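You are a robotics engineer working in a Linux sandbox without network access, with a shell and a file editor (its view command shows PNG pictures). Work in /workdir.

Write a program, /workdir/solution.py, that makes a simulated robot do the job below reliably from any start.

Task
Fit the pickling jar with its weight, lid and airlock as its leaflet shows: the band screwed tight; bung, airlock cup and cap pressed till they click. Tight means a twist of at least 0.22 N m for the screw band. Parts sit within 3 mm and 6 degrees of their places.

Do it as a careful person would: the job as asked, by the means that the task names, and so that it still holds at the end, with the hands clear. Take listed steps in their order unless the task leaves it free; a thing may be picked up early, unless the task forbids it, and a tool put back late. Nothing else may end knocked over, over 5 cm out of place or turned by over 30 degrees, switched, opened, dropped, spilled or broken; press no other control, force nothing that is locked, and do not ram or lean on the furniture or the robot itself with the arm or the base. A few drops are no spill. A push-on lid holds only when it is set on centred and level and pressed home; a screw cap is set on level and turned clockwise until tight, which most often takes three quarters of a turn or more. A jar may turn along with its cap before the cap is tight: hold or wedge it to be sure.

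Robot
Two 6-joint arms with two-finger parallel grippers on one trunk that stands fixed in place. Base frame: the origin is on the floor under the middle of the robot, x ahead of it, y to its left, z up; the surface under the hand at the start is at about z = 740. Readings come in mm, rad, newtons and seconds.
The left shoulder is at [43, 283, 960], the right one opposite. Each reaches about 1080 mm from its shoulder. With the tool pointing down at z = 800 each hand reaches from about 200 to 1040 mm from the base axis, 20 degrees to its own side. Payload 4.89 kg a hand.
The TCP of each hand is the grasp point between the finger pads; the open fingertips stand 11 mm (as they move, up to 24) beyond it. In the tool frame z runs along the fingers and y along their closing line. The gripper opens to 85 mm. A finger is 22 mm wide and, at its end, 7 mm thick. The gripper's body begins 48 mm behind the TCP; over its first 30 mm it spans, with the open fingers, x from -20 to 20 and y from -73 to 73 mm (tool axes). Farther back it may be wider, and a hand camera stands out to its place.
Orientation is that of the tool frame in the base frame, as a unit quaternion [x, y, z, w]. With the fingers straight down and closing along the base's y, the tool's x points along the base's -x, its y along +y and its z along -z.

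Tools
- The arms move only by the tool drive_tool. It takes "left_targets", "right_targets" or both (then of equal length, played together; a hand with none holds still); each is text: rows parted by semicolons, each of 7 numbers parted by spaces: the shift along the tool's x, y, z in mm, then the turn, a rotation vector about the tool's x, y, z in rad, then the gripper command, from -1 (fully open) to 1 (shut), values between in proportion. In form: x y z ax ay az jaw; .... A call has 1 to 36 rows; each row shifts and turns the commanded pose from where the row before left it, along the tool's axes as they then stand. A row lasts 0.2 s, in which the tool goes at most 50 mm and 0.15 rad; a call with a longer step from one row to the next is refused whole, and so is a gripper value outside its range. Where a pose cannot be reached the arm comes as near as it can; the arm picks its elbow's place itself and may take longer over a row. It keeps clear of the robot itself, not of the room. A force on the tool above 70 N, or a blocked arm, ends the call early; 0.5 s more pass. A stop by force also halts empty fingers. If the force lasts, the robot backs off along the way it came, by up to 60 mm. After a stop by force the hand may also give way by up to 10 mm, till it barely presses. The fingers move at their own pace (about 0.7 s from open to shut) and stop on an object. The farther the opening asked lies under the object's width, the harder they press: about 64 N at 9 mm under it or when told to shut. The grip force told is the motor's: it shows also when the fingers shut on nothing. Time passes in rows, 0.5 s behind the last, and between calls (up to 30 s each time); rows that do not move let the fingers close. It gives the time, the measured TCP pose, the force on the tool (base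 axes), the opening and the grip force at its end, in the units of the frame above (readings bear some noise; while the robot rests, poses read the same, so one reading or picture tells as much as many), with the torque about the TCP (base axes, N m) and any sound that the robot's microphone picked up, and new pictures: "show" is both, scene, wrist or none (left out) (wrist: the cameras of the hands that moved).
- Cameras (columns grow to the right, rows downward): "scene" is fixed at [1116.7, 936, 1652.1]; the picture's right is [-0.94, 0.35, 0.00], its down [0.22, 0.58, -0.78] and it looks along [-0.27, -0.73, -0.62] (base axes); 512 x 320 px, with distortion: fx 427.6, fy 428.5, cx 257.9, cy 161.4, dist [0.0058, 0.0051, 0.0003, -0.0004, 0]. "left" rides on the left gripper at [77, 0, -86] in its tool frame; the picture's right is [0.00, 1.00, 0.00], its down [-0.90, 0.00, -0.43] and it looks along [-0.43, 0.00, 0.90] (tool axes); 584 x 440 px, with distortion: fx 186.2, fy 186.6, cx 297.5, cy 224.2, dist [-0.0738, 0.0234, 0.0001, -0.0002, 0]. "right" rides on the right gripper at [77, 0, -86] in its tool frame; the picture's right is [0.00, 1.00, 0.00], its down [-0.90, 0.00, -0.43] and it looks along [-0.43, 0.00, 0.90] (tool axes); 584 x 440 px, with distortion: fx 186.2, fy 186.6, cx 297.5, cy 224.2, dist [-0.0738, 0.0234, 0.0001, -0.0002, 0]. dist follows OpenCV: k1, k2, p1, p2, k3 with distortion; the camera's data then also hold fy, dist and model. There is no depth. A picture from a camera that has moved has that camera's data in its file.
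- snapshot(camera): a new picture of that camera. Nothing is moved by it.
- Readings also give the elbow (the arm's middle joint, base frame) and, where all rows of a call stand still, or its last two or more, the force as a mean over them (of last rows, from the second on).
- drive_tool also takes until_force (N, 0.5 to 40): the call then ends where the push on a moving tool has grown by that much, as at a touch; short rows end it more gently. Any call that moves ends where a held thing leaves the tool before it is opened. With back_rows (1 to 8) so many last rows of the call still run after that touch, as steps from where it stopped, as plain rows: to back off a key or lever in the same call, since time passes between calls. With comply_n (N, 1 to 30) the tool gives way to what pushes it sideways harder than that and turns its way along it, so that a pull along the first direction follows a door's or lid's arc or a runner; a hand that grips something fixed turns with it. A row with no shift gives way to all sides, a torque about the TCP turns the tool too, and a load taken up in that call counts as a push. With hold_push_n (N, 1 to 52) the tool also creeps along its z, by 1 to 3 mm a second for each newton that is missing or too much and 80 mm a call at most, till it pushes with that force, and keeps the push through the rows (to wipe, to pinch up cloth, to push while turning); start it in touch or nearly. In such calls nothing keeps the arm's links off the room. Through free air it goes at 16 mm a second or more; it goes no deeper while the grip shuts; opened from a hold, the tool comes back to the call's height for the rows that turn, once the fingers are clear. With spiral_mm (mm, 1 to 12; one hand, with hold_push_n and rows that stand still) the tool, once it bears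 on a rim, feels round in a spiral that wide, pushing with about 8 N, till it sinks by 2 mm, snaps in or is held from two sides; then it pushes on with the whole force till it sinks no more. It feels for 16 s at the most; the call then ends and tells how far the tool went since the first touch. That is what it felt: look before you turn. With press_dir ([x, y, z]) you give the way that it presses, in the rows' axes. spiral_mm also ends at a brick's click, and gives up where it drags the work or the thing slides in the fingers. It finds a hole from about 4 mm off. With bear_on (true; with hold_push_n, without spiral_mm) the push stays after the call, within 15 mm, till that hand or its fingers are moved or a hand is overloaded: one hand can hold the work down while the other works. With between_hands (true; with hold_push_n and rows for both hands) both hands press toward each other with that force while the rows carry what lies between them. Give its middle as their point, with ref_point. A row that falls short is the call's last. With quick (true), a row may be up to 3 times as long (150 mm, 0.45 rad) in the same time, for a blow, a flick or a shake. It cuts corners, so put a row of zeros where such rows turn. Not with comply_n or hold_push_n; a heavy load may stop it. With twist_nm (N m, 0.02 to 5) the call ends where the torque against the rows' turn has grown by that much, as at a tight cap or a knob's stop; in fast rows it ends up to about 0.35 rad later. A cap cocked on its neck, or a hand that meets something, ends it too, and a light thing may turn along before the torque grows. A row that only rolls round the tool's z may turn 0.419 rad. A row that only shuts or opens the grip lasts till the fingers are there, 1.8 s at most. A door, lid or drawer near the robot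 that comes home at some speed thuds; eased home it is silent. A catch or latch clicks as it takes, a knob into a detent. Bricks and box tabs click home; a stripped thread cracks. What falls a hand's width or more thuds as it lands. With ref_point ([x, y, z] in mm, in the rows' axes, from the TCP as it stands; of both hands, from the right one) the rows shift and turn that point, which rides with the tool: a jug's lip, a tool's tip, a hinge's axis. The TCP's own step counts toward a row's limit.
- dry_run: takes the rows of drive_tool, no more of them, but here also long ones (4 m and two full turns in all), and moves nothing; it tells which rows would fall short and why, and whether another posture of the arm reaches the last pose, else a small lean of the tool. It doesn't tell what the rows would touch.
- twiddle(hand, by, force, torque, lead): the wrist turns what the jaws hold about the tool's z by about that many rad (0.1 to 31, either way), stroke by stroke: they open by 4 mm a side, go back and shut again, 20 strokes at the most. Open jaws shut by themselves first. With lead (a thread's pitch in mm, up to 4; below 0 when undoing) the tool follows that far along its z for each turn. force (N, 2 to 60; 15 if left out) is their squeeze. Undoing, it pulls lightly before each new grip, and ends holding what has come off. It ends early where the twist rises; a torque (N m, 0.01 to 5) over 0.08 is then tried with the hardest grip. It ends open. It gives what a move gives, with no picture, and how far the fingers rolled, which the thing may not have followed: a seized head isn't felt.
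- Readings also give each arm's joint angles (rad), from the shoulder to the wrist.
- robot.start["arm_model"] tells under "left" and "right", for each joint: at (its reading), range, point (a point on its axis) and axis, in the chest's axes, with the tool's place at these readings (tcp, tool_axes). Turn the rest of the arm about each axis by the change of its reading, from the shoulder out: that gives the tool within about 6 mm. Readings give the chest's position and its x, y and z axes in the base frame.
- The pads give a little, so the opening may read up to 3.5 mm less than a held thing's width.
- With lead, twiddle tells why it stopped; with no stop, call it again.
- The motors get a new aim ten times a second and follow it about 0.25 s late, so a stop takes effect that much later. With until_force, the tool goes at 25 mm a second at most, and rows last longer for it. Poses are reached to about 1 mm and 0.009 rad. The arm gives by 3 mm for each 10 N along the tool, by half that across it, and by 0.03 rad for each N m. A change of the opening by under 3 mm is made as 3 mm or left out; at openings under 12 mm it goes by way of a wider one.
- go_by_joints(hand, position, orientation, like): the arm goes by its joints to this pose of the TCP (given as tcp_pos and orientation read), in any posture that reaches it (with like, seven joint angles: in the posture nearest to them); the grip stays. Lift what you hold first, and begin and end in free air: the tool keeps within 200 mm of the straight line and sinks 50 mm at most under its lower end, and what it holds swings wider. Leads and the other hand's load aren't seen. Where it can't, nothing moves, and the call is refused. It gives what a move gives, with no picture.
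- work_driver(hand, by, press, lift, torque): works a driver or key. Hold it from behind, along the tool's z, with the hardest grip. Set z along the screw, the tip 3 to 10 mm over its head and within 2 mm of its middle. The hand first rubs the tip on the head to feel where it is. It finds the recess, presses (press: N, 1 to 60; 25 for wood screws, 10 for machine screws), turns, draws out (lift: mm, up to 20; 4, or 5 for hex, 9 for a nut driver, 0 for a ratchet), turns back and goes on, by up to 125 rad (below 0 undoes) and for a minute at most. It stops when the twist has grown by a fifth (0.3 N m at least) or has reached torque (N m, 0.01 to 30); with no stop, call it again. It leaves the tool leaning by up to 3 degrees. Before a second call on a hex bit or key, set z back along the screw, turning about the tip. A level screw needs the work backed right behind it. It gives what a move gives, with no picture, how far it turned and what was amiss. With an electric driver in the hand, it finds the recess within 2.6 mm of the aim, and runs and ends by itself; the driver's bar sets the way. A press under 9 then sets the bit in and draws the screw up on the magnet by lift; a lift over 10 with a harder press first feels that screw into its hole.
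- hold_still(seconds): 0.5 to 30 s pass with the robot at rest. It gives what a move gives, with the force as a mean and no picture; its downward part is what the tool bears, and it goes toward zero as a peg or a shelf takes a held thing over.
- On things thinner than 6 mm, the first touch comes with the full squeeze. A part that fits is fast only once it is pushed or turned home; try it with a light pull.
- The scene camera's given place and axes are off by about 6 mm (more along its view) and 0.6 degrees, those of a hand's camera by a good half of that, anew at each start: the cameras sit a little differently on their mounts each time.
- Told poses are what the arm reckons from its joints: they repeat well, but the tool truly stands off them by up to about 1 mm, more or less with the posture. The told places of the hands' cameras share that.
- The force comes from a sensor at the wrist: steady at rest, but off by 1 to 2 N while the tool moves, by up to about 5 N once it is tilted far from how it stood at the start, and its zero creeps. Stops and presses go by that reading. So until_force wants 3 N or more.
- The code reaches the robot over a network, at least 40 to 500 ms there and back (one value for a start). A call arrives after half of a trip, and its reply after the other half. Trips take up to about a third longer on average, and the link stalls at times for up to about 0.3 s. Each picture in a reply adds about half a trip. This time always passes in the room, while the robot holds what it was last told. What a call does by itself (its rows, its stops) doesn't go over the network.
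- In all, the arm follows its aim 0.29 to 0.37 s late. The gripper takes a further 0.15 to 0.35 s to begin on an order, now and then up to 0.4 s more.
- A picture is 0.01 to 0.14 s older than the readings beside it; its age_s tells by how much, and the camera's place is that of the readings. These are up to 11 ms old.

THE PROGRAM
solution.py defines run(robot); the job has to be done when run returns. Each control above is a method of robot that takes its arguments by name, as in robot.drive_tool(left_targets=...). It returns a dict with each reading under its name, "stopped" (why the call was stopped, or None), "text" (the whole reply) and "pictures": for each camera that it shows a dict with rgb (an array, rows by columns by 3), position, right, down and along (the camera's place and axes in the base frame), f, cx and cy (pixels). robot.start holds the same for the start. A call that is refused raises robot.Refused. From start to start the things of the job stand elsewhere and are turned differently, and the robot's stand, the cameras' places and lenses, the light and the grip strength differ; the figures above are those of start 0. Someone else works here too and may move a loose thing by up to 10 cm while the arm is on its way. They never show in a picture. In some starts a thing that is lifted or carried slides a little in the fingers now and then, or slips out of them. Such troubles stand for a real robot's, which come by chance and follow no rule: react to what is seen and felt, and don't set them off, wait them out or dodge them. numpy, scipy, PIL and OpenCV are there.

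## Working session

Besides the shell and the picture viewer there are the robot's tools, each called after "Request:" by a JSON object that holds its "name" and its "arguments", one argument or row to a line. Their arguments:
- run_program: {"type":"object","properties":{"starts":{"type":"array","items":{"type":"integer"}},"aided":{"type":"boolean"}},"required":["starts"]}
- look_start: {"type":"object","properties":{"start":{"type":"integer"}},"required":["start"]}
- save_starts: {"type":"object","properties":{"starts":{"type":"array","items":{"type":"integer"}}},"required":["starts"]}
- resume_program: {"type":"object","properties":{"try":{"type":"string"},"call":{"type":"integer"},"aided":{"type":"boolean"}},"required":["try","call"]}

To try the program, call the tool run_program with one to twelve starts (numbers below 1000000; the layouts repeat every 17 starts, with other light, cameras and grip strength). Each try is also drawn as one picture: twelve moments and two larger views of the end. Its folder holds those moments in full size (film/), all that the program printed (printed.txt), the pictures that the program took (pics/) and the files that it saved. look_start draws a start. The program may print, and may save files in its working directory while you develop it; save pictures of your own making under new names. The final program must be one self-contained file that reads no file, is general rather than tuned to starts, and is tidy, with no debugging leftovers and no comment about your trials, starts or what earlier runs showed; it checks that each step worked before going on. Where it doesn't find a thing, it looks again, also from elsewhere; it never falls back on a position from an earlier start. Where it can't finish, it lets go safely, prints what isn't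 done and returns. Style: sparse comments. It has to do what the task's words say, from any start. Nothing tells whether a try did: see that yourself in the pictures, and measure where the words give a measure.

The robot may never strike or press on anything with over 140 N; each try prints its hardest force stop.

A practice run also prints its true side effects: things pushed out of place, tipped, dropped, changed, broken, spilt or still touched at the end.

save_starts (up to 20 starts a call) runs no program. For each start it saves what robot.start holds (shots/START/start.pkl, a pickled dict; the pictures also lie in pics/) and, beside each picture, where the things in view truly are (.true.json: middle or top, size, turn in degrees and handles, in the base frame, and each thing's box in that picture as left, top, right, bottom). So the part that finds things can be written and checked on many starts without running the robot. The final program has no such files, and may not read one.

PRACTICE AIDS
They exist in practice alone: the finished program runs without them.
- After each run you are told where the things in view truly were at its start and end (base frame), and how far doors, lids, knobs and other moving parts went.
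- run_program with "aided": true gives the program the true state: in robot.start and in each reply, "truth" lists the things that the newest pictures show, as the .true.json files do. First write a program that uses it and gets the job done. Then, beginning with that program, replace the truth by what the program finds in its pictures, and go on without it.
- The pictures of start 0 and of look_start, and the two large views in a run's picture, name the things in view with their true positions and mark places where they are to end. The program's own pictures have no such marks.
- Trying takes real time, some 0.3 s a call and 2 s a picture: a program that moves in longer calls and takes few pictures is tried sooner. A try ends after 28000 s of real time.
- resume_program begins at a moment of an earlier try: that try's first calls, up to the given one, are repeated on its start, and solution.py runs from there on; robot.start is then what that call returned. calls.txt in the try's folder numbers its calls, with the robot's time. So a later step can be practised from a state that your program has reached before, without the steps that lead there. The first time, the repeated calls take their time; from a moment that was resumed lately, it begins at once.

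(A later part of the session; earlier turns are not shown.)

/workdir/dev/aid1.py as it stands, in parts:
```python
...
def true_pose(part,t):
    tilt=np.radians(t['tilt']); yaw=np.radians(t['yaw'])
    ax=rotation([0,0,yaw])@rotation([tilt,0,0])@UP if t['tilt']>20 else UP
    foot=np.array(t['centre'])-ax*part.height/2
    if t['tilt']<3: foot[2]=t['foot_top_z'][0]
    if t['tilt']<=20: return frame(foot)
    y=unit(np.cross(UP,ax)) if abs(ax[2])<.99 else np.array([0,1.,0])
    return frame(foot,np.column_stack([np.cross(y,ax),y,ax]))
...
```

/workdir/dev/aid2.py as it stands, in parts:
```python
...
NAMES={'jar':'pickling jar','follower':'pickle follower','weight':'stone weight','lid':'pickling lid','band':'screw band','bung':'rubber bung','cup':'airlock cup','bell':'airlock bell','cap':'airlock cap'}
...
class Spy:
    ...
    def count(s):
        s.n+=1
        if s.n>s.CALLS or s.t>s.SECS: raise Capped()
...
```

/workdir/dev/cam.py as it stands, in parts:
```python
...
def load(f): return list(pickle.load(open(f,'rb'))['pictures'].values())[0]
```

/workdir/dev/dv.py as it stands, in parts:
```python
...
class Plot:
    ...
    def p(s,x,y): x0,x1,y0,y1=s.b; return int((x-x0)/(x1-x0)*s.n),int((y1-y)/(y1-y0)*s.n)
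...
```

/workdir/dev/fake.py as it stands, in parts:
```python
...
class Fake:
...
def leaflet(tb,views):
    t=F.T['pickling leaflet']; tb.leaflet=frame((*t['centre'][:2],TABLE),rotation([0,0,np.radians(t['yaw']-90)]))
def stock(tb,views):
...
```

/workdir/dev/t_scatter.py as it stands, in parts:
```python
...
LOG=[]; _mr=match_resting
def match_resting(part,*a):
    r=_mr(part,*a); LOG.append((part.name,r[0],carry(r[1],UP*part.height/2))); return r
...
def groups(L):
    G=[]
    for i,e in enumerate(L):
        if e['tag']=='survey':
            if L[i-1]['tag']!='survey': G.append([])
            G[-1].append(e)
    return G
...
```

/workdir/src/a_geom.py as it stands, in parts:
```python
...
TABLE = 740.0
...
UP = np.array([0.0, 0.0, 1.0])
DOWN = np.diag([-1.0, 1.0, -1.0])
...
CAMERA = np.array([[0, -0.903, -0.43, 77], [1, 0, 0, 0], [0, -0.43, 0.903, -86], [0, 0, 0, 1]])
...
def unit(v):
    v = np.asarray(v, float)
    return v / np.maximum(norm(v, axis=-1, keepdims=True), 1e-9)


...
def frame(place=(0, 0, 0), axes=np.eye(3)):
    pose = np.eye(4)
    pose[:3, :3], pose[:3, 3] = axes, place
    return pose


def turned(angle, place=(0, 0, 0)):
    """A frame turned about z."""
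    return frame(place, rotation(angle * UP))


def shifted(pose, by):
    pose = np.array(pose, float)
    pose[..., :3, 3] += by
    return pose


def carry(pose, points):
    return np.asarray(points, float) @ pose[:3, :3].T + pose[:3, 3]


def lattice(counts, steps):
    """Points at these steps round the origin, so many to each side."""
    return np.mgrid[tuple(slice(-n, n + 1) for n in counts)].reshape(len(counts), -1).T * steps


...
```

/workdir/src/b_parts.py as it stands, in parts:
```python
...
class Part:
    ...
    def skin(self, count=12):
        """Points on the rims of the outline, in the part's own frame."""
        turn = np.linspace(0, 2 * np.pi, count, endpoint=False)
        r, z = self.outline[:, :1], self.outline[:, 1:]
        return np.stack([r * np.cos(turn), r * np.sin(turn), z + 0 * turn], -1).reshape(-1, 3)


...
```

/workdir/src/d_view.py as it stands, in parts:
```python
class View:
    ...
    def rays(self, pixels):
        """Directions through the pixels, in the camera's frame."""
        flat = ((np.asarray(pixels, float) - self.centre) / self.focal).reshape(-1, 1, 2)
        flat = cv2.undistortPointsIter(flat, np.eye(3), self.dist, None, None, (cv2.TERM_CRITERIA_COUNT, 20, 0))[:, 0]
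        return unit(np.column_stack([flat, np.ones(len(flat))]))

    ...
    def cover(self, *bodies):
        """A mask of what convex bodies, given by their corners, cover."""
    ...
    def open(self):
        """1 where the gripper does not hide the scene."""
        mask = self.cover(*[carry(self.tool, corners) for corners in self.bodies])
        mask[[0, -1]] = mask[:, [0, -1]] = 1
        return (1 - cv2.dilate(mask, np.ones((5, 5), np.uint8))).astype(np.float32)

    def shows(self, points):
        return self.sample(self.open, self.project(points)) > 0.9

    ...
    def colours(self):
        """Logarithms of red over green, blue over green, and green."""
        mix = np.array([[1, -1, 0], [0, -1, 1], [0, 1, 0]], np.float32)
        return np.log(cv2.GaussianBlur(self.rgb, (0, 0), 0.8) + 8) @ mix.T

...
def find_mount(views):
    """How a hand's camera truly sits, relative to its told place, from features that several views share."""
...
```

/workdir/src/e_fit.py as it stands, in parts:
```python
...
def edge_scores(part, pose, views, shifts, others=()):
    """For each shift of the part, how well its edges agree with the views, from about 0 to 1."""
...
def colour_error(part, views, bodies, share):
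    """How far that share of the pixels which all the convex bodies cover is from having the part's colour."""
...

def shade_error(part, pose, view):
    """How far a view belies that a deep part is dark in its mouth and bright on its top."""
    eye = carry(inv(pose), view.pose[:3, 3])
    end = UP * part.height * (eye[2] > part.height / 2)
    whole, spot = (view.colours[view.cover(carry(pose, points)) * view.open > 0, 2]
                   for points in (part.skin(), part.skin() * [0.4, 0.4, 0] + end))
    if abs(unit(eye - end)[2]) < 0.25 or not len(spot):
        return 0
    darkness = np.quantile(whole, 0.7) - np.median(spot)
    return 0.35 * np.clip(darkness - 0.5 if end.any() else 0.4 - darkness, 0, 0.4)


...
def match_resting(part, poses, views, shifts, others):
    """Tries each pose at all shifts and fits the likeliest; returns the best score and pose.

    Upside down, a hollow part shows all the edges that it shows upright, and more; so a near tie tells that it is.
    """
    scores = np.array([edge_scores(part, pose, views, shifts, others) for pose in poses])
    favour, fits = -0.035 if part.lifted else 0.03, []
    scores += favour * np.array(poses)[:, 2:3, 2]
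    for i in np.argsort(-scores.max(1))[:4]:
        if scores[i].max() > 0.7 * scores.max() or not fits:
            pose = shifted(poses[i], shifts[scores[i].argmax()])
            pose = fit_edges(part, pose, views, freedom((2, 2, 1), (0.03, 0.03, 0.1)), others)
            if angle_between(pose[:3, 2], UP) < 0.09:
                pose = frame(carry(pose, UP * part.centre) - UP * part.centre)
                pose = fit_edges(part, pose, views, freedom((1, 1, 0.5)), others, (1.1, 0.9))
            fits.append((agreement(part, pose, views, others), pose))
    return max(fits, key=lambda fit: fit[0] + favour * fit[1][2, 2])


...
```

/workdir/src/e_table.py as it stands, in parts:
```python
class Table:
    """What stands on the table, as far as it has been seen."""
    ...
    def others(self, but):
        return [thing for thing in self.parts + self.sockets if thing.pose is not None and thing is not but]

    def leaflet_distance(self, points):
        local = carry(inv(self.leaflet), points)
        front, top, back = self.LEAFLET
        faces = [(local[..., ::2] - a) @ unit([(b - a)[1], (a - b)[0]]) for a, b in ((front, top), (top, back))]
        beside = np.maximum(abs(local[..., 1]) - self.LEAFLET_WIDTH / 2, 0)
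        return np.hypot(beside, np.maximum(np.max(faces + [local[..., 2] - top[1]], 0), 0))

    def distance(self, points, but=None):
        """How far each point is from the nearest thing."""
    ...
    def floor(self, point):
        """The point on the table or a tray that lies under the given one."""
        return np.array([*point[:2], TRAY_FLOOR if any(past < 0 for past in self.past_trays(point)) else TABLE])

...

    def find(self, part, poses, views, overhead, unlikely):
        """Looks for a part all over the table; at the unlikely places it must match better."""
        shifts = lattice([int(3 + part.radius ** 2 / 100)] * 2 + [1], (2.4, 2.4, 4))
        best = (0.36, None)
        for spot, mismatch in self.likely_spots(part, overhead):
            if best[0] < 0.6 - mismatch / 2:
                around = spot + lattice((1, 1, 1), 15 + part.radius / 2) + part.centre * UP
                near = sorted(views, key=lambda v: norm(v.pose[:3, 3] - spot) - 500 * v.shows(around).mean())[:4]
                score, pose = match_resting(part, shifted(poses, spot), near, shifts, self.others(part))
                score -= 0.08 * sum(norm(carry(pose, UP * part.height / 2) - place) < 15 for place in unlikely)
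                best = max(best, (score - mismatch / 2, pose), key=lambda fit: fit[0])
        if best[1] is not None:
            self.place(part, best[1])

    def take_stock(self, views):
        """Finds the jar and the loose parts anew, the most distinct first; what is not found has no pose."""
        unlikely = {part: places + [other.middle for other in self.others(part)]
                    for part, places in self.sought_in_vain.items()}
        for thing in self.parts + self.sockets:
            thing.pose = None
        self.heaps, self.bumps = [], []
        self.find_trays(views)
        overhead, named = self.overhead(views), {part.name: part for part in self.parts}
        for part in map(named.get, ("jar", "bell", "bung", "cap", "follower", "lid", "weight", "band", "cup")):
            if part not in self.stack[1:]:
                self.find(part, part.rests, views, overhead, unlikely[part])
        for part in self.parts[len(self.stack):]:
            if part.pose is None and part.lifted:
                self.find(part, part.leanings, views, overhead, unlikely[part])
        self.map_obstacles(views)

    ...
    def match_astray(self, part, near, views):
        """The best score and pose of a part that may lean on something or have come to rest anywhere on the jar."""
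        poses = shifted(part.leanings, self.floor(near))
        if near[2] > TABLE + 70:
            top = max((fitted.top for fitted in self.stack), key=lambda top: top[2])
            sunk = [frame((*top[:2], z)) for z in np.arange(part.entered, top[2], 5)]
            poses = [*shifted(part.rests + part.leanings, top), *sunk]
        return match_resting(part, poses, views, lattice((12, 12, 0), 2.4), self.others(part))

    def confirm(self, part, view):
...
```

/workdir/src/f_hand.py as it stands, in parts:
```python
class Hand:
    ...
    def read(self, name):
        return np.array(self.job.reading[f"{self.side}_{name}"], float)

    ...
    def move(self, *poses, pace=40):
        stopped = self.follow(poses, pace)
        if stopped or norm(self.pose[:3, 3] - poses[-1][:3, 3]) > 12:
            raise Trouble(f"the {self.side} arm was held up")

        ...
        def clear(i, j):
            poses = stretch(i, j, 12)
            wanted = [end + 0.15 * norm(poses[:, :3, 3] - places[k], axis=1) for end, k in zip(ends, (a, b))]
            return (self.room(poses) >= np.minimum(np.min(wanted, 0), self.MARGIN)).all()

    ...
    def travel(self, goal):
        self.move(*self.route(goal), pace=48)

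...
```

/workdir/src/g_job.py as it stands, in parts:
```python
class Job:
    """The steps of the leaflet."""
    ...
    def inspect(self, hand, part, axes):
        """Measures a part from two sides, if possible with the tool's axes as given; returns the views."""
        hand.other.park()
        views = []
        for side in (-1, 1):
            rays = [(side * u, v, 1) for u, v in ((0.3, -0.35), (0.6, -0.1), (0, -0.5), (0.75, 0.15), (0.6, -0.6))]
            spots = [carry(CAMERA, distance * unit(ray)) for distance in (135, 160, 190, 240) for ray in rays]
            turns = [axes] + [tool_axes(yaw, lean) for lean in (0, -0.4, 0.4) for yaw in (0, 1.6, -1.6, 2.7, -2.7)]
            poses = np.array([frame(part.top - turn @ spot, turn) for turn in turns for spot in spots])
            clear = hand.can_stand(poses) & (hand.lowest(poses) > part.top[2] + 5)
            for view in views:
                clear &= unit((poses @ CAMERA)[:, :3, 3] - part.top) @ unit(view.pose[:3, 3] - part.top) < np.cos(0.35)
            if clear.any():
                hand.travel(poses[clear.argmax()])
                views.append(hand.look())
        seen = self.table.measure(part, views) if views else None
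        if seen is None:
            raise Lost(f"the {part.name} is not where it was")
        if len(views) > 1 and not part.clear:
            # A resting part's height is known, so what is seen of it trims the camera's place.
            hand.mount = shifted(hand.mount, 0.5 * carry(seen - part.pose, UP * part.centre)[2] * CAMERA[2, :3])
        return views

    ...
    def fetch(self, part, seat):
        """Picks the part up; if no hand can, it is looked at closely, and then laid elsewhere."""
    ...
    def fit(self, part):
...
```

View /workdir/v/m1.png

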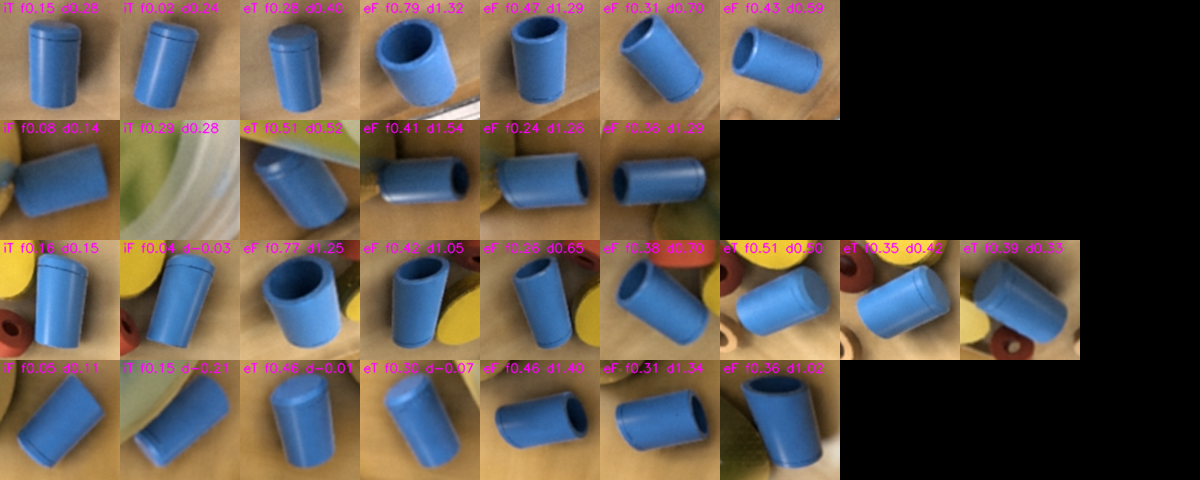

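```bash
cd /workdir; python3 - <<'P'
def sub(f,a,b):
    s=open(f).read(); assert s.count(a)==1,(f,a,s.count(a)); open(f,'w').write(s.replace(a,b))
s=open('src/e_fit.py').read()
a=s.index('def shade_error'); b=s.index('def match_resting')
s=s[:a]+'''def mouth_evidence(part, pose, view):
    """Positive if the end of a deep part that a view shows is a dark foot or a bright top, else negative."""
    eye = carry(inv(pose), view.pose[:3, 3])
    end = UP * part.height * (eye[2] > part.height / 2)
    whole, spot = (view.colours[view.cover(carry(pose, points)) * view.open > 0, 2]
                   for points in (part.skin(), part.skin() * [0.4, 0.4, 0] + end))
    facing = unit(eye - end)[2]
    return facing * (np.median(spot) - np.quantile(whole, 0.7) + 0.6) if abs(facing) > 0.25 and len(spot) else 0


def agreement(part, pose, views, others=()):
    """How well a part at that pose explains the views, by its edges and its colour."""
    score = edge_scores(part, pose, views, np.zeros((1, 3)), others)[0]
    return score - colour_error(part, views, [carry(pose, part.skin())], 0.25)


'''+s[b:]
open('src/e_fit.py','w').write(s)
sub('src/e_fit.py','''    return max(fits, key=lambda fit: fit[0] + favour * fit[1][2, 2])
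''','''    score, pose = max(fits, key=lambda fit: fit[0] + favour * fit[1][2, 2])
    if part.deep and part.lifted and sum(mouth_evidence(part, pose, view) for view in views) < 0:
        pose = pose @ frame(UP * part.height, DOWN)
    return score, pose
''')
sub('src/e_table.py','''    def find(self, part, poses, views, overhead, unlikely):
        """Looks for a part all over the table; at the unlikely places it must match better."""
        shifts = lattice([int(3 + part.radius ** 2 / 100)] * 2 + [1], (2.4, 2.4, 4))
        best = (0.36, None)
''','''    def past_jar(self, point, eyes):
        """Whether the jar leaves a point on the table in sight from each of those places."""
        if self.jar.pose is None or norm((point - self.jar.top)[:2]) < 40:
            return True
        return self.jar.distance(np.linspace(point, eyes, 20)[2:] - self.jar.pose[:3, 3]).min(0) > 8

    def find(self, part, poses, views, overhead, unlikely, least):
        """Looks for a part all over the table; at the unlikely places it must match better."""
        shifts = lattice([int(3 + part.radius ** 2 / 100)] * 2 + [1], (2.4, 2.4, 4))
        eyes, best = np.array([view.pose[:3, 3] for view in views]), (least, None)
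''')
sub('src/e_table.py','''                near = sorted(views, key=lambda v: norm(v.pose[:3, 3] - spot) - 500 * v.shows(around).mean())[:4]
''','''                shown = np.array([view.shows(around).mean() for view in views]) * self.past_jar(around.mean(0), eyes)
                near = [views[i] for i in np.argsort(norm(eyes - spot, axis=1) - 500 * shown)[:4]]
''')
sub('src/e_table.py','''score -= 0.08 * sum(norm(carry(pose, UP * part.height / 2) - place) < 15 for place in unlikely)''','''score -= 0.12 * sum(norm(carry(pose, UP * part.height / 2) - place) < 20 for place in unlikely)''')
sub('src/e_table.py','''                self.find(part, part.rests, views, overhead, unlikely[part])
        for part in self.parts[len(self.stack):]:
            if part.pose is None and part.lifted:
                self.find(part, part.leanings, views, overhead, unlikely[part])
''','''                self.find(part, part.rests, views, overhead, unlikely[part], 0.36)
        for part in self.parts[len(self.stack):]:
            if part.pose is None and part.lifted:
                self.find(part, part.rests + part.leanings, views, overhead, unlikely[part], 0.1)
''')
sub('src/e_table.py','''        poses = shifted(part.leanings, self.floor(near))
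        if near[2] > TABLE + 70:
            top = max((fitted.top for fitted in self.stack), key=lambda top: top[2])
            sunk = [frame((*top[:2], z)) for z in np.arange(part.entered, top[2], 5)]
            poses = [*shifted(part.rests + part.leanings, top), *sunk]
        return''','''        top = max((fitted.top for fitted in self.stack), key=lambda top: top[2])
        base = top if near[2] > TABLE + 70 else self.floor(near)
        sunk = [frame((*base[:2], z)) for z in np.arange(part.entered, base[2], 5)]
        poses = [*shifted(part.rests + part.leanings, base), *sunk]
        return''')
sub('src/g_job.py','''            for view in views:
                clear &= unit((poses @ CAMERA)[:, :3, 3] - part.top) @ unit(view.pose[:3, 3] - part.top) < np.cos(0.35)
            if clear.any():
                hand.travel(poses[clear.argmax()])
''','''            eyes = (poses @ CAMERA)[:, :3, 3]
            for view in views:
                clear &= unit(eyes - part.top) @ unit(view.pose[:3, 3] - part.top) < np.cos(0.35)
            shows_end = part.deep and part.lifted and side * unit(eyes - part.middle) @ part.pose[:3, 2] > 0.55
            if clear.any():
                hand.travel(poses[np.argmax(clear * (1 + 2 * self.table.past_jar(part.middle, eyes) + shows_end))])
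''')
P
export OMP_NUM_THREADS=1 OPENBLAS_NUM_THREADS=1
python3 dev/t_scatter.py 022_start529 022_start530 022_start534 > /tmp/a1.txt 2>&1 &
python3 dev/t_scatter.py 022_start533 022_start537 022_start540 > /tmp/a2.txt 2>&1; wait; cat /tmp/a1.txt /tmp/a2.txt; cat dev/fake.py
```

```text
529 31s |bung(90) 38/6 err 7 t162 spot#0 d3 m0.18 |cup(90) 45/35 err 8 t87 spot#0 d9 m0.04
529 18s |cup(90) 0/53 err 8 t96 spot#0 d7 m0.06 |bell(89) 62/0 err 8 t90 spot#0 d4 m0.07
530 33s |follower(0) 70/27 err 1 t0 spot#5 d22 m0.65
530 24s |bung(90) 40/0 err 5 t180 spot#0 d4 m0.04
534 18s
534 34s
533 48s |follower(116) 51/22 err 1 t114 spot#3 d8 m0.56 |cap(27) 67/0 err 9 t0 spot#0 d3 m0.06
533 75s |follower(116) 71/0 err 2 t114 spot#0 d11 m0.46
537 16s
537 13s
540 48s |weight(90) 50/60 err 395 t90 spot#0 d7 m0.02 |cup(90) 0/37 err 491 t140 spot#0 d375 m0.09
540 15s
"""Kinematic stand-in for the robot: checks the planner on all layouts."""
import sys,pickle,glob,json,numpy as np,time,io,contextlib
sys.path.insert(0,'/workdir/dev'); exec(open('/workdir/dev/dv.py').read())
CUP={2:((668.6,177.6,763),(-1,-.03,0)),9:((679,206,757),(0,1,0)),10:((891,132,757),(.11,.99,0)),11:((664,117.5,763),(1,.04,0)),12:((657,31.6,757),(-.46,.88,0)),13:((670,271.5,763),(.88,.47,0)),14:((811.5,277,763),(.03,-1,0)),15:((652,272.5,763),(.9,.43,0)),16:((631,39,763),(.25,.97,0))}
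class Fake:
    class Refused(Exception): pass
    def __init__(s,n):
        s.start=pickle.load(open(f'/workdir/shots/{n%17}/start.pkl','rb')); T={}
        for f in glob.glob(f'/workdir/shots/{n%17}/pics/*.true.json'):
            d=json.load(open(f)); d=d if isinstance(d,list) else d.get('things',d)
            for t in d: T[t['name']]=t
        if n>100: T=[e for e in load('start%d'%n) if e['tag']=='survey'][8]['all']
        s.T=T; s.n=n; s.r=dict(s.start); s.rows=s.calls=0; s.tight=99
    def drive_tool(s,left_targets=None,right_targets=None,**k):
        side='left' if left_targets else 'right'; h=s.job.hands[side=='right']; P=h.pose; s.calls+=1
        for row in (left_targets or right_targets).split(';'):
            v=np.array(row.split(),float); assert np.linalg.norm(v[:3])<=50 and np.linalg.norm(v[3:6])<=(.419 if not v[3:5].any() else .1501),v
            P=P@frame(v[:3],rotation(v[3:6])); s.rows+=1
            if abs(v[5])>.05 and not v[3:5].any() and 870<P[2,3]<900:
                c,rad=h.balls(P,h.opening); s.tight=min(s.tight,(s.job.table.leaflet_distance(c)-rad).min())
        r=dict(s.r); r[side+'_tcp_pos']=P[:3,3]; r[side+'_orientation']=Rotation.from_matrix(P[:3,:3]).as_quat()
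        r[side+'_joint angles']=np.insert(h.arm.joints(P)[0],2,0); r[side+'_grip_width']=h.opening+9.5; r[side+'_grip_force']=0; r['stopped']=None; r['heard']='snap'; r['time_s']=s.rows*.2
        if k.get('until_force')==3.5 and h.opening==0 and not h.load: r['stopped']='touch'
        s.r=r; return r
def look(h,at_load=False):
    tag=sys._getframe(1).f_code.co_name
    if tag in('pick','check_hold'):
        P=h.pose; print('  ',tag,(h.load or sys._getframe(1).f_locals['part']).name,h.side,'roll %.0f'%np.degrees(np.arcsin(P[2,1])),'lean %.0f'%np.degrees(np.arcsin(-P[2,0])),'heading %.0f'%np.degrees(np.arctan2(-P[1,0],-P[0,0])),h.joints.round(2))
    if tag=='inspect':
        part=sys._getframe(1).f_locals['part']; print('   view',part.name,round(np.linalg.norm(carry(h.pose,CAMERA[:3,3])-part.top)))
    return type('V',(),dict(picture=None,tool=None,bodies=None,pose=h.pose@CAMERA))
Hand.look=look
def leaflet(tb,views):
    t=F.T['pickling leaflet']; tb.leaflet=frame((*t['centre'][:2],TABLE),rotation([0,0,np.radians(t['yaw']-90)]))
def stock(tb,views):
    print('   stations',len(views))
    for p in tb.parts:
        if NAMES[p.name] in F.T: p.pose=true_pose(p,F.T[NAMES[p.name]])
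        else: print('TROUBLE unseen',p.name); p.pose=frame((800,0,740))
        if p.name=='cup' and F.n%17 in CUP: p.pose=axis_frame(*CUP[F.n%17])
        if p.name in POSE: p.pose=shifted(frame(axes=rotation(UP*rng.uniform(0,6.3)))@min(p.rests,key=lambda q:abs(np.degrees(np.arccos(q[2,2]))-POSE[p.name])),[*p.middle[:2],carry(p.pose,p.skin())[:,2].min()])
    for n in('jar lid tray','airlock tray'):
        t=F.T.get(n)
        if t:
            tb.trays.append(frame((*t['centre'][:2],0),rotation(UP*np.radians(t['yaw']))))
            if n=='airlock tray': tb.sockets[0].pose=tb.trays[-1]@frame((-48,-47,746)); tb.sockets[1].pose=tb.trays[-1]@frame((48,48,746))
        else: print('TROUBLE no',n)
Table.find_leaflet=leaflet; Table.take_stock=stock; Table.confirm=lambda *a:True; Table.measure=lambda tb,p,v:p.pose; Table.find_sockets=lambda *a:None
View=lambda *a:None; find_mount=lambda v:np.eye(4); match_held=lambda *a:(0,1)
Job.tighten=lambda s,h:1; Job.check_fast=lambda s,h,p,f:s.inspect(h,p,h.pose[:3,:3]); Hand.bear=lambda *a:None
POSE=eval(os.environ.get('POSE','{}')); rng=np.random.default_rng(0)
for n in map(int,sys.argv[2:]):
    F=Fake(n); j=F.job=Job(F); t=time.time(); out=io.StringIO()
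    with contextlib.redirect_stdout(out):
        j.survey()
        for p in j.parts:
            try: j.attempt(p)
            except Trouble as e:
                print('TROUBLE',e)
                for h in j.hands: h.load=None; h.shift(60*UP)
                p.pose=frame((*j.jar.top[:2],p.seat))
            j.table.stack.append(p); j.table.place(p,p.pose)
        for h in j.hands: h.park()
    L=out.getvalue().splitlines(); far=[l.split()[1]+l.split()[2] for l in L if ' view' in l and int(l.split()[2])>200]
    print(n,'rows',F.rows,'calls',F.calls,'cpu %.0f'%(time.time()-t),'leaflet %.0f'%F.tight,L[0].split()[1],'picks',sum('pick' in l for l in L),' '.join(far),[l[8:] for l in L if 'TROUBLE' in l])
    for l in L:
        if 'heading' in l and (sys.argv[1]=='v' or sys.argv[1]=='l' and not ('lean 0 ' in l or 'lean -0 ' in l)): print(l)
```

```bash
cd /workdir; for r in runs/022*; do echo -n "${r: -3} "; awk '/MISS|stock cap/{n++} n>=2' $r/log.txt | grep 'M measure\|M match_astray' | awk '{printf "%s%s %s t%s E%s | ", ($2=="measure"?"":"A:"),$3,$4,gensub(/.*tilt ([0-9]+).*/,"\\1",1),gensub(/.*ERR /,"",1)}' | sed 's/  */ /g'; echo; done 2>&1 | cut -c1-700
cat > dev/t_feas.py <<'P'
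import sys; sys.argv=[sys.argv[0],'q']+[]; A=[int(x) for x in __import__('os').environ['L'].split()]
exec(open('/workdir/dev/fake.py').read())
rng=np.random.default_rng(A[0]); R={}
for n in A:
  for rep in range(int(os.environ.get('N',14))):
    F=Fake(n); j=F.job=Job(F)
    with contextlib.redirect_stdout(io.StringIO()):
        leaflet(j.table,None); stock(j.table,None)
        for h in j.hands: h.move(frame((520,h.sign*520,1090),DOWN))
    k=rng.integers(8); p=j.parts[k]; tb=j.table
    for q in j.parts[:k]: q.pose=frame((*j.jar.top[:2],q.seat)); tb.stack.append(q)
    tilts=sorted({round(r[2,2],2) for r in p.rests}); tz=rng.choice(tilts); rest=[r for r in p.rests if round(r[2,2],2)==tz][0]
    while True:
        a=rng.uniform(0,6.3); c=j.jar.top+rng.uniform(55,150)*np.array([np.cos(a),np.sin(a),0]); p.pose=turned(rng.uniform(0,6.3),tb.floor(c))@rest
        sk=carry(p.pose,p.skin()); sk[:,2]+=.5
        if tb.distance(sk,p).min()>0: break
    p.lifted=True; gap=j.jar.distance(sk-j.jar.pose[:3,3]).min(); gl=tb.leaflet_distance(sk).min(); out=io.StringIO(); res='ok'; t=time.time(); tilt=np.degrees(p.tilt)
    with contextlib.redirect_stdout(out):
        for tries in range(int(os.environ.get('T',1))):
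            try: j.fetch(p,frame((*j.jar.top[:2],p.entered))); res='ok'; break
            except Trouble as e: res=str(e)
    R.setdefault(min(int(gap/20),3),[]).append(res=='ok')
    if res!='ok': print(n,p.name,'t%.0f gap %.0f leaf %.0f az %.0f'%(tilt,gap,gl,np.degrees(a)),res,'%.0fs'%(time.time()-t),flush=True)
print({k*20:'%d/%d'%(sum(v),len(v)) for k,v in sorted(R.items())})
P
export OMP_NUM_THREADS=1 OPENBLAS_NUM_THREADS=1
(time L="1 3 5 7 11" timeout 550 python3 dev/t_feas.py) > /tmp/a1.txt 2>&1 &
(time L="2 6 10 13 15" timeout 550 python3 dev/t_feas.py) > /tmp/a2.txt 2>&1; wait; cat /tmp/a1.txt /tmp/a2.txt
```

```text
529 follower 0.72 t0 E[0.7 0.5 2. ] 0 | weight 0.67 t0 E[ 0.9 -0.2 0.2] 0 | A:weight 0.58 t12 E[ 1.7 -2.3 4.7] 12 | lid 0.88 t0 E[0.7 0.6 1.1] 0 | band 0.77 t6 E[ 0.4 0.2 -0.1] -0 | bung 0.60 t88 E[ 0.3 0.1 -0.6] -2 | A:bung 0.33 t112 E[-1. 4.6 2.7] 22 | cup 0.49 t89 E[ 3.8 -1.1 -12.2] -1 | bell 0.77 t90 E[ 2.7 -0.9 -9.4] 1 | cap 0.94 t0 E[ 3.3 -0.6 -11. ] 0 | 
530 follower 0.71 t0 E[0.5 0.8 1.8] 0 | weight 0.65 t0 E[ 0.4 -0.5 -0.5] 0 | A:weight 0.60 t11 E[ 1.7 -0. 1.8] 11 | lid 0.92 t171 E[ 0.6 -0.1 -1. ] 1 | band 0.82 t0 E[-0.1 1.1 1.2] 0 | bung 0.59 t88 E[ 0.6 0.3 -0.7] -2 | A:bung 0.50 t72 E[ 1. -2.4 -0.3] -18 | cup 0.57 t90 E[ 0.9 -0.1 -0.9] 0 | A:cup 0.29 t145 E[-12.9 0.5 21.7] 55 | bell 0.93 t0 E[ 0.2 0.1 -1.5] 0 | cap 0.81 t180 E[1.1 0.3 0.7] -0 | 
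533 follower 0.71 t117 E[-0.9 0.1 -0.7] 1 | weight 0.69 t0 E[-0.9 -0.3 0.2] 0 | lid 0.86 t46 E[-1.2 1.3 -0.1] -0 | band 0.83 t13 E[-0.9 0.4 0.9] -2 | bung 0.77 t61 E[-0.7 -0. 1. ] -1 | cup 0.78 t90 E[-0.6 0.1 0.2] -0 | bell 0.81 t92 E[0. 1. 2.2] 2 | cap 0.89 t0 E[ 0.8 0.3 -4.4] -27 | 
534 follower 0.81 t0 E[0.3 0.4 1.1] 0 | weight 0.62 t0 E[ 0.1 0.3 -0.7] 0 | A:weight 0.46 t14 E[-0.2 2.3 2.9] 14 | lid 0.90 t0 E[-0.5 0.4 0.5] 0 | band 0.72 t178 E[-0.7 0.6 0.2] -2 | bung 0.59 t90 E[-0.3 -0.1 0.9] 0 | A:bung 0.47 t73 E[-0.9 0.4 -0.3] -17 | cup 0.53 t90 E[-0.3 -0.1 -0.9] 0 | A:cup 0.24 t111 E[-2.8 -1.9 10.6] 21 | bell 0.90 t0 E[ 0.5 -0.3 -0.7] 0 | cap 0.88 t0 E[-0.4 -0.6 0.4] 0 | 
537 follower 0.83 t0 E[0.2 0.2 1.5] 0 | weight 0.66 t90 E[0.3 0.7 0.1] 0 | A:weight 0.58 t75 E[4.3 2.1 2. ] -15 | lid 0.76 t11 E[ 0.3 0.7 -0.4] -1 | band 0.69 t171 E[ 0.7 -0. 1.4] 4 | bung 0.72 t63 E[0.8 1. 1.5] 1 | cup 0.78 t89 E[ 1.3 0. -2.2] -1 | bell 0.86 t90 E[1.2 0.1 0.6] 1 | cap 0.93 t0 E[ 0.3 0.5 -0.4] 0 | 
540 follower 0.70 t0 E[0.1 0.5 1.9] 0 | weight 0.58 t89 E[ 0.4 -0. -0.8] -1 | A:weight 0.34 t68 E[-1.8 2.8 2.9] -22 | lid 0.86 t0 E[0.5 0.2 1. ] 0 | band 0.78 t176 E[ 0. -0.3 0.4] 1 | bung 0.65 t90 E[ 0.3 -0.1 0.4] -0 | A:bung 0.52 t77 E[0. 1.1 0.1] -13 | cup 0.62 t90 E[ 0.9 0.2 -0.4] 0 | bell 0.82 t87 E[ 0.3 -0. -0. ] -2 | cap 0.90 t0 E[ 0.7 -0.5 -1.1] -14 | 
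Traceback (most recent call last):
  File "/workdir/dev/t_feas.py", line 8, in <module>
    leaflet(j.table,None); stock(j.table,None)
                           ~~~~~^^^^^^^^^^^^^^
  File "<string>", line 36, in stock
TypeError: object of type 'NoneType' has no len()

real	0m0.719s
user	0m0.575s
sys	0m0.092s
Traceback (most recent call last):
  File "/workdir/dev/t_feas.py", line 8, in <module>
    leaflet(j.table,None); stock(j.table,None)
                           ~~~~~^^^^^^^^^^^^^^
  File "<string>", line 36, in stock
TypeError: object of type 'NoneType' has no len()

real	0m0.710s
user	0m0.571s
sys	0m0.082s
```

```bash
cd /workdir; grep -v '^  c' runs/022_start529/log.txt | grep -v 'survey *$\|high *$\|find_sockets\|^P' | head -48 | cut -c1-130; echo; for r in runs/01[6-9]* runs/02*; do echo -n "${r: -3}:"; grep -h '  mount' $r/log.txt | head -2 | sed 's/.*mount \[\([^]]*\)\].*/(\1)/; s/  */ /g' | tr '\n' ' '; grep -o 'mz .*' $r/log.txt | awk '{v=$2<0?-$2:$2; if(v>m)m=v} END{printf "mz%.1f | ",m}'; done | fold -w 220
```

```text
   mount [ 1.7 -0.2 14.4] [12.5  0.9 10.9]
   mount [0.1 2.6 0.9] [0.7 7.9 5. ]
   stock jar [605.6 -73.7 807.5] tilt 0 ERR [-0.4  1.3  0.5] 0
   stock follower [ 692.8 -213.   766.2] tilt 0 ERR [-0.2  1.   0.2] 0
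   stock weight [ 685.3 -428.2  753. ] tilt 0 ERR [ 0.3 -0.2  0. ] 0
   stock lid [ 623.2 -232.7  756.5] tilt 0 ERR [0.2 0.3 0.5] 0
   stock band [ 717.2 -326.3  754. ] tilt 0 ERR [0.2 0.7 0. ] 0
   stock bung [658.5  90.  749.2] tilt 0 ERR [ 0.5  3.  -6.8] 0
   stock cup [634.9 180.7 754.9] tilt 96 ERR [-0.1  1.7 -8.1] 6
   stock bell [592.  116.1 757.4] tilt 0 ERR [ 0.   1.1 -8.6] 0
   stock cap [754.5 249.7 738.3] tilt 0 ERR [ 0.5 -0.3 -7.7] 0
   M measure follower 0.85 [ 693.6 -213.   769.5] tilt 0 ERR [0.6 1.  3.5] 0
   insp 2 follower [ 693.6 -213.   766.2] tilt 0 ERR [0.6 1.  0.2] 0 mz 1.3
   M confirm follower 0.75 [ 694.6 -213.2  766.2] tilt 0 ERR [1.6 0.8 0.2] 0
   M confirm follower 0.87 [ 694.2 -212.3  766.3] tilt 0 ERR [ 1.2  0.7 -0.7] 0
   M measure bell 0.89 [592.5 115.8 765.2] tilt 0 ERR [ 0.5  0.8 -0.8] 0
   insp 2 bell [592.5 115.8 766.2] tilt 0 ERR [0.5 0.8 0.2] 0 mz 0.8
   M confirm bell 0.83 [592.4 115.8 766.2] tilt 0 ERR [0.4 0.8 0.2] 0
   M confirm bell 0.67 [592.5 116.2 766.2] tilt 0 ERR [0.5 1.2 0.2] 0
   M measure bung 0.85 [660.2  84.3 746.7] tilt 0 ERR [ 2.2 -2.7 -9.3] 0
   insp 2 bung [660.2  84.3 746.7] tilt 0 ERR [ 2.2 -2.7 -9.3] 0 mz 13.1
   M confirm bung 0.87 [659.8  85.1 746.7] tilt 0 ERR [ 1.8 -1.9 -9.3] 0
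   M confirm bung 0.62 [659.2  82.8 746.7] tilt 0 ERR [  1.2  -4.2 -10.3] 0
   M measure cup 0.45 [639.  178.2 755.8] tilt 94 ERR [ 4.   3.2 -7.2] 4
   insp 2 cup [639.  178.2 755.8] tilt 94 ERR [ 4.   3.2 -7.2] 4 mz 13.1
   M confirm cup 0.44 [638.6 177.9 755.8] tilt 94 ERR [ 3.6  2.9 -7.2] 4
Trying again: the fingers met something at the cup
   M measure band 0.85 [ 717.7 -325.7  754.9] tilt 0 ERR [0.7 1.3 0.9] 0
   insp 2 band [ 717.7 -325.7  754. ] tilt 0 ERR [0.7 1.3 0. ] 0 mz 1.2
   M confirm band 0.75 [ 718.3 -325.3  754. ] tilt 0 ERR [1.3 1.7 0. ] 0
   M confirm band 0.75 [ 718.3 -324.7  754. ] tilt 0 ERR [1.3 2.3 0. ] 0
   M measure cap 0.88 [754.4 246.3 736.2] tilt 0 ERR [ 0.4 -3.7 -9.8] 0
   insp 2 cap [754.4 246.3 736.2] tilt 0 ERR [ 0.4 -3.7 -9.8] 0 mz 13.1
   M confirm cap 0.58 [754.4 246.1 736.2] tilt 0 ERR [ 0.4 -3.9 -9.8] 0
Trying again: the fingers met something at the cap
   M measure lid 0.76 [ 621.2 -236.1  746.2] tilt 0 ERR [-1.8 -3.1 -9.8] 0
   insp 2 lid [ 621.2 -236.1  746.2] tilt 0 ERR [-1.8 -3.1 -9.8] 0 mz 13.1
   M confirm lid 0.63 [ 620.7 -235.4  746.2] tilt 0 ERR [-2.3 -2.4 -9.8] 0
Trying again: the fingers met something at the lid
   M measure weight 0.69 [ 685.8 -427.2  752.4] tilt 0 ERR [ 0.8  0.8 -0.6] 0
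   insp 2 weight [ 685.8 -427.2  753. ] tilt 0 ERR [0.8 0.8 0. ] 0 mz 0.9
   M confirm weight 0.74 [ 686.4 -426.6  753. ] tilt 0 ERR [1.4 1.4 0. ] 0
   M confirm weight 0.73 [ 686.8 -426.6  753. ] tilt 0 ERR [ 1.8  1.4 -0. ] 0
   stock jar [603.8 -72.  807.5] tilt 0 ERR [-2.2  3.   0.5] 0
   stock follower [ 650.7 -128.2  760.2] tilt 0 ERR [-0.3  0.8  0.2] 0
   stock weight [ 713.1 -299.8  759. ] tilt 0 ERR [0.1 0.2 0. ] 0
   stock lid [ 623.1 -232.7  756.5] tilt 0 ERR [0.1 0.3 0.5] 0
   stock band [ 628.4 -181.3  761.2] tilt 0 ERR [-0.6  0.7  1.2] -6

306:(0.9 1.9 4.6) ( 1.9 -3.6 -7.4) mz0.0 | 308:( 0.6 3.3 -5.9) (-1. 0.3 -5.8) mz0.0 | 312:( 0.5 -0.9 4. ) ( 2.9 3.8 -0.1) mz0.0 | 313:(0.9 0.9 2. ) ( 0.6 -0.6 1.4) mz0.0 | 315:( 0. -0.6 2.8) ( 1. -1.6 -2.3) mz0.0 | 316:(
3.2 0.1 7. ) ( 6. 2.2 -0.4) mz0.0 | 317:( 2.6 2.5 -2.7) (1. 0.4 0.3) mz0.0 | 318:(0.6 3.3 4.1) (-1.5 1.9 3.8) mz0.0 | 319:( 0.3 0.9 -5.7) (2.8 0.6 6. ) mz0.0 | 320:( 0.1 7.5 -2.8) ( 2.6 -1.6 2.9) mz0.0 | 321:(-5.7 3.3 -6
.4) ( 0.8 -0.2 3.4) mz0.0 | 322:(0.7 2.5 0.5) (-1. 1.1 6.2) mz0.0 | 306:(0.8 2.5 3.8) ( 1.3 -3.4 -7.6) mz4.7 | 316:(2.8 0.6 6.9) ( 6. 2.4 -0.2) mz6.5 | 312:mz0.0 | 316:mz0.0 | 408:(-0.2 -0.9 5.7) ( 1.2 1. -3.9) mz6.1 | 4
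09:( -1.2 1.5 -13.3) (2.3 1.3 0.4) mz11.9 | 410:( 4.6 0.3 -4.2) (-3.6 -0.7 -4.5) mz3.9 | 411:(-1.9 5.4 0.9) ( 0.1 -0.8 1. ) mz1.7 | 412:(2.8 3.3 2.9) (-1.6 -0. 2.3) mz2.9 | 413:(-1.3 1.9 -3.6) (-2.2 0.9 4. ) mz5.4 | 416:
( 1.7 -0.4 0.6) ( 0.7 -3.1 1.2) mz3.4 | 417:( 1.1 -1. 5.3) (-0.5 -0.9 -6.8) mz6.8 | 418:(3.3 2.3 6.3) ( 5.1 -0.1 -0.8) mz3.9 | 421:(-0. -1.5 -1.3) ( 1.3 -1.1 -0.2) mz0.4 | 423:( 0.4 4.9 -2.3) (-0.6 -1.9 3.2) mz4.0 | 424:
(-0.6 -1. 1.8) (-1.6 0. -7.5) mz5.6 | 423:( 0.4 5.7 -2.7) (-0.6 -1.8 1.6) mz5.8 | 425:(1. 2.2 1.5) ( 0.4 2.9 -6.2) mz6.3 | 426:( 2.6 1. -2. ) (-2.2 -0.7 1.7) mz2.9 | 427:( 0. 2.6 -3.8) ( 5.5 -0.9 1.7) mz4.3 | 428:(-0.3 4
.5 -5.5) (-0.4 1.7 -1.9) mz5.2 | 429:(-2.7 0.2 -1.8) (2.5 0.1 6. ) mz6.3 | 430:( 3.6 2.5 -1.9) (-0. 0.9 1.5) mz1.8 | 431:(2.7 2. 1.2) ( 3.1 1.8 -2.6) mz1.6 | 432:( 0.5 -1.3 1.9) (-3.3 4.2 -8.4) mz8.1 | 436:( 1.1 -2. 0.5)
 ( 1.5 -0.5 2.7) mz3.3 | 437:( 3.1 0.3 -5.3) ( 4.5 0.8 -3.1) mz5.6 | 439:( 2.6 2.4 -9.9) (-4.5 1.3 2.5) mz2.2 | 510:(0. 2.7 0.6) (-0. 1.6 4.4) mz4.3 | 511:( 2. -1.8 2.9) (-0.7 0.5 1.9) mz1.8 | 512:( 0.8 2.8 -2.2) (-1.4 -
2.7 3.2) mz5.6 | 515:( 0.1 -0.2 -2.2) (-0.7 -1.6 -5.8) mz4.8 | 516:( 2.5 3.6 -0.1) (-0.3 0.6 3.9) mz4.3 | 518:(-1.1 6. 7. ) (-4.1 0.5 2.1) mz4.0 | 519:(-1.3 -3.7 -5.4) (-0.9 4.7 -9.9) mz11.2 | 520:( 2.1 -2.3 -5. ) ( 2.6 
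-1.4 3.5) mz4.7 | 523:(-1.2 1.2 -4.3) (-3.5 1.7 2. ) mz4.1 | 524:( 0.5 -0.8 -3.9) (-1.4 1.5 6.9) mz6.3 | 525:( 0.9 0.7 -8.1) (-1.4 1.6 0.6) mz7.6 | 526:(-2. 3.6 -1.3) ( 0.3 2.9 -2.6) mz2.6 | 529:( 1.7 -0.2 14.4) (0.1 2.6
 0.9) mz13.1 | 530:( 0.6 -0.4 0.9) ( 0.4 2.3 -2.6) mz3.3 | 533:(-1.8 3.1 -5.9) ( 2.3 -1.5 -2.8) mz6.7 | 534:( 5. -2.9 -3.6) (-2.7 3.7 4.3) mz3.0 | 537:( 0.9 -1.5 11.3) ( 1.6 -0.4 -4.6) mz11.3 | 540:( 2.3 3.6 -0.9) (0.1 0
.4 0.1) mz2.9 | grep: runs/018_start312/log.txt: No such file or directory
grep: runs/018_start312/log.txt: No such file or directory
grep: runs/018_start316/log.txt: No such file or directory
grep: runs/018_start316/log.txt: No such file or directory
```

```bash
cd /workdir; cat > dev/t_plane.py <<'P'
exec(open('/workdir/dev/t_scatter.py').read().split("if __name__")[0])
def heights(views):
    sift,spots=cv2.SIFT_create(900,contrastThreshold=0.015),[]
    for view in views:
        mask=cv2.erode(view.open.astype(np.uint8),np.ones((13,13),np.uint8)); points,marks=sift.detectAndCompute(view.rgb.mean(-1).astype(np.uint8),mask)
        spots.append((view.rays([np.array(p.pt)-.25 for p in points])@view.pose[:3,:3].T,marks))
    Z=[]
    for (a,(ra,ma)),(b,(rb,mb)) in combinations(zip(views,spots),2):
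        near=[(m.queryIdx,m.trainIdx) for m,n in cv2.BFMatcher().knnMatch(ma,mb,k=2) if m.distance<.7*n.distance]
        if len(near)>10:
            i,j=np.array(near).T; u,v=ra[i],rb[j]; d=b.pose[:3,3]-a.pose[:3,3]; n=np.cross(u,v); nn=(n*n).sum(1)
            s=(np.cross(d,v)*n).sum(1)/nn; gap=abs(n@d)/np.sqrt(nn); ok=(gap<1)&(nn>.06)&(s<500); Z+=list((a.pose[2,3]+s*u[:,2])[ok])
    return np.array(Z)
for run in sys.argv[1:]:
    L=load(run); S=groups(L)[0]+[e for e in L[:12] if e['tag']=='high']
    for side in('left','right'):
        E=[e for e in S if e['side']==side]; m=find_mount([view(e) for e in E]); last=[e for e in L if e['side']==side][-1]['mount']
        Z=heights([view(e,m) for e in E])
        print(run[-3:],side[0],'mz %.1f last %.1f'%(CAMERA[2,:3]@m[:3,3],CAMERA[2,:3]@last[:3,3]),len(Z),' '.join('%2d'%h for h in np.histogram(Z,np.arange(724,774,2))[0]),flush=True)
P
export OMP_NUM_THREADS=1 OPENBLAS_NUM_THREADS=1; echo "bins from 724 by 2; 740 is between 8th and 9th"
python3 dev/t_plane.py 022_start529 022_start530 022_start533 019_start409 019_start418 > /tmp/a1.txt 2>&1 &
python3 dev/t_plane.py 022_start534 022_start537 022_start540 017_start306 020_start431 > /tmp/a2.txt 2>&1; wait; cat /tmp/a1.txt /tmp/a2.txt
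```

```text
bins from 724 by 2; 740 is between 8th and 9th
529 l mz 1.4 last 13.1 47  0  0  0  0  0  0  0  0  0  0  0  6  7  9  7  5  3  2  0  0  1  1  1  0
529 r mz -0.5 last 1.8 432  0  0  0  0  0  1  0  0  2  1 10 20 11 14 10 10  7  3  3  3  2  1  5 11
530 l mz 0.9 last 1.9 178  0  0  0  0  0  1  0  2  8  5 13 14 16  8 13 15  7  4  2  1  6  3  3  3
530 r mz -3.1 last -3.3 108  0  0  2  0  0  2  0  1  1  4  2  2  4  5  5  2  0  2  1  3  4  6  2 13
533 l mz -9.2 last -2.7 66  0  0  0  0  0  0  0  0  0  0  4  2  3  3  5  6  5  3  6  3  3  1  2  0
533 r mz -1.2 last -1.1 258  0  0  0  0  0  1  2  5  5 11 17 23 10  8 10 13  4  4  9  7 17 33  8 10
409 l mz -12.9 last -11.9 136  0  0  0  0  0  0  1  0  2  4  6 12 12 11 17 11 12  3  0  4  6  3  2  1
409 r mz -0.7 last 0.6 356  0  0  0  0  0  0  1  4  1  7  6 12 11 27 18 11  8  3  3  9  4 10 11 15
418 l mz 4.8 last 2.3 222  1  0  0  0  4  1  4  7  3 10 11 15 12  5 16  3  6  5  4  1  9  0  1  0
418 r mz -0.7 last -1.0 556  0  0  0  0  2  0  4  4 12  8  3 14 21 21 17  8  9  8  6 10  4  5 19 168
534 l mz -1.6 last -1.7 101  0  0  0  0  1  1  0  4  3  0  8 11  9  8 13  5  2  2  2  8  3  2  1  1
534 r mz 2.4 last 2.8 327  0  0  0  0  0  0  0  4  1  2  7  7  8 11  5  5  0  1  2  4  5  4  3  9
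537 l mz 10.6 last 10.9 141  0  0  0  0  1  0  1  1  1  0  5  4  9 16 16  6  5  4  2  2  6  1  0  0
537 r mz -3.8 last -2.7 144  0  0  0  1  0  0  1  0  2  4  9  9  7 13  5  5  1  3  5  2  1  2  7  3
540 l mz -2.1 last -0.5 164  0  0  0  1  0  1  1  0  5  3  5  9 14 17 15 13  6  8  1  8  3  2  2  1
540 r mz -0.0 last 1.9 110  0  0  0  0  0  0  0  1  3  2  3  3  2  4  4  2  1  2  3  3  4  4  6  2
306 l mz 2.5 last 2.8 317  0  0  0  0  0  0  1  3  9  9 10 21 21 12 12 12  8  0  2 11 17  7  4  3
306 r mz -5.8 last -3.7 374  0  0  0  0  0  1  1  1  5  8  9  8 10 13 18  6  4  5  5  5 39 107 74 12
431 l mz -0.2 last 0.2 164  0  0  0  0  0  0  0  2  2  2  2 18 23 27  8 12 10  5  7  2  5  5  2  0
431 r mz -2.8 last -0.1 516  0  0  0  0  0  0  0  2  2  7 11 20 26 14 24 15  8 10  3 10  7  9  8 17
```

```bash
cd /workdir; cat > dev/t_trim.py <<'P'
exec(open('/workdir/dev/t_scatter.py').read().split("if __name__")[0])
def height_error(tb,views):
    errors=[]
    for part in tb.parts:
        if part.pose is not None and not part.clear:
            near=[v for v in views if norm(v.pose[:3,3]-part.middle)<380 and v.shows(carry(part.pose,part.skin())).all()]
            if len(near)>2:
                s,pose=match_resting(part,[part.pose],near,lattice((3,3,4),(2,2,3.5)),tb.others(part))
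                if s>.45: errors.append(carry(pose-part.pose,UP*part.centre)[2])
    return np.array(errors)
for run in sys.argv[1:]:
    L=load(run); S=groups(L)[0]; T=S[-1]['all']; tb=Table()
    for p in tb.parts:
        t=T[NAMES[p.name]]; p.pose=true_pose(p,t) if t['tilt']<3 else None
    for side in('left','right'):
        E=[e for e in S if e['side']==side]; last=[e for e in L if e['side']==side][-1]['mount']; out=''
        for d in (0,-10,10):
            m=shifted(last,d*CAMERA[2,:3]); t0=time.time(); er=height_error(tb,[view(e,m) for e in E]); out+=' | %d: %s'%(d,er.round(0) if d==0 else '%d %.1f'%(len(er),np.median(er) if len(er) else 0))
        print(run[-3:],side[0],out,'%.0fs'%(time.time()-t0),flush=True)
P
export OMP_NUM_THREADS=1 OPENBLAS_NUM_THREADS=1
python3 dev/t_trim.py 022_start529 022_start530 019_start409 019_start418 > /tmp/a1.txt 2>&1 &
python3 dev/t_trim.py 022_start534 022_start537  017_start306 020_start431 > /tmp/a2.txt 2>&1; wait; cat /tmp/a1.txt /tmp/a2.txt
```

```text
529 l  | 0: [-11.] | -10: 1 0.8 | 10: 1 -19.2 1s
529 r  | 0: [ 2. -0.  1.] | -10: 3 10.6 | 10: 3 -9.7 1s
530 l  | 0: [1.] | -10: 1 11.6 | 10: 1 -8.5 1s
530 r  | 0: [] | -10: 0 0.0 | 10: 0 0.0 0s
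409 l  | 0: [2. 1. 0.] | -10: 2 11.4 | 10: 3 -9.4 1s
409 r  | 0: [ 1. -0.  1. -0.] | -10: 4 10.5 | 10: 4 -9.6 2s
418 l  | 0: [ 1. -0.  0.] | -10: 3 10.2 | 10: 3 -10.1 1s
418 r  | 0: [ 1.  0.  0. -0.] | -10: 4 10.4 | 10: 4 -10.0 2s
534 l  | 0: [0.] | -10: 1 10.6 | 10: 1 -10.6 1s
534 r  | 0: [-0. -1. -0.] | -10: 3 10.6 | 10: 3 -10.2 1s
537 l  | 0: [0.] | -10: 1 11.3 | 10: 1 -10.3 1s
537 r  | 0: [-0.] | -10: 1 10.2 | 10: 1 -10.2 1s
306 l  | 0: [2. 0. 1.] | -10: 3 10.7 | 10: 3 -8.4 1s
306 r  | 0: [-0. -1. -0. -0.] | -10: 4 9.7 | 10: 4 -10.5 2s
431 l  | 0: [ 1. -1.  0.] | -10: 3 10.1 | 10: 3 -9.9 1s
431 r  | 0: [ 0. -2. -0. -1.] | -10: 4 9.5 | 10: 4 -10.7 2s
```

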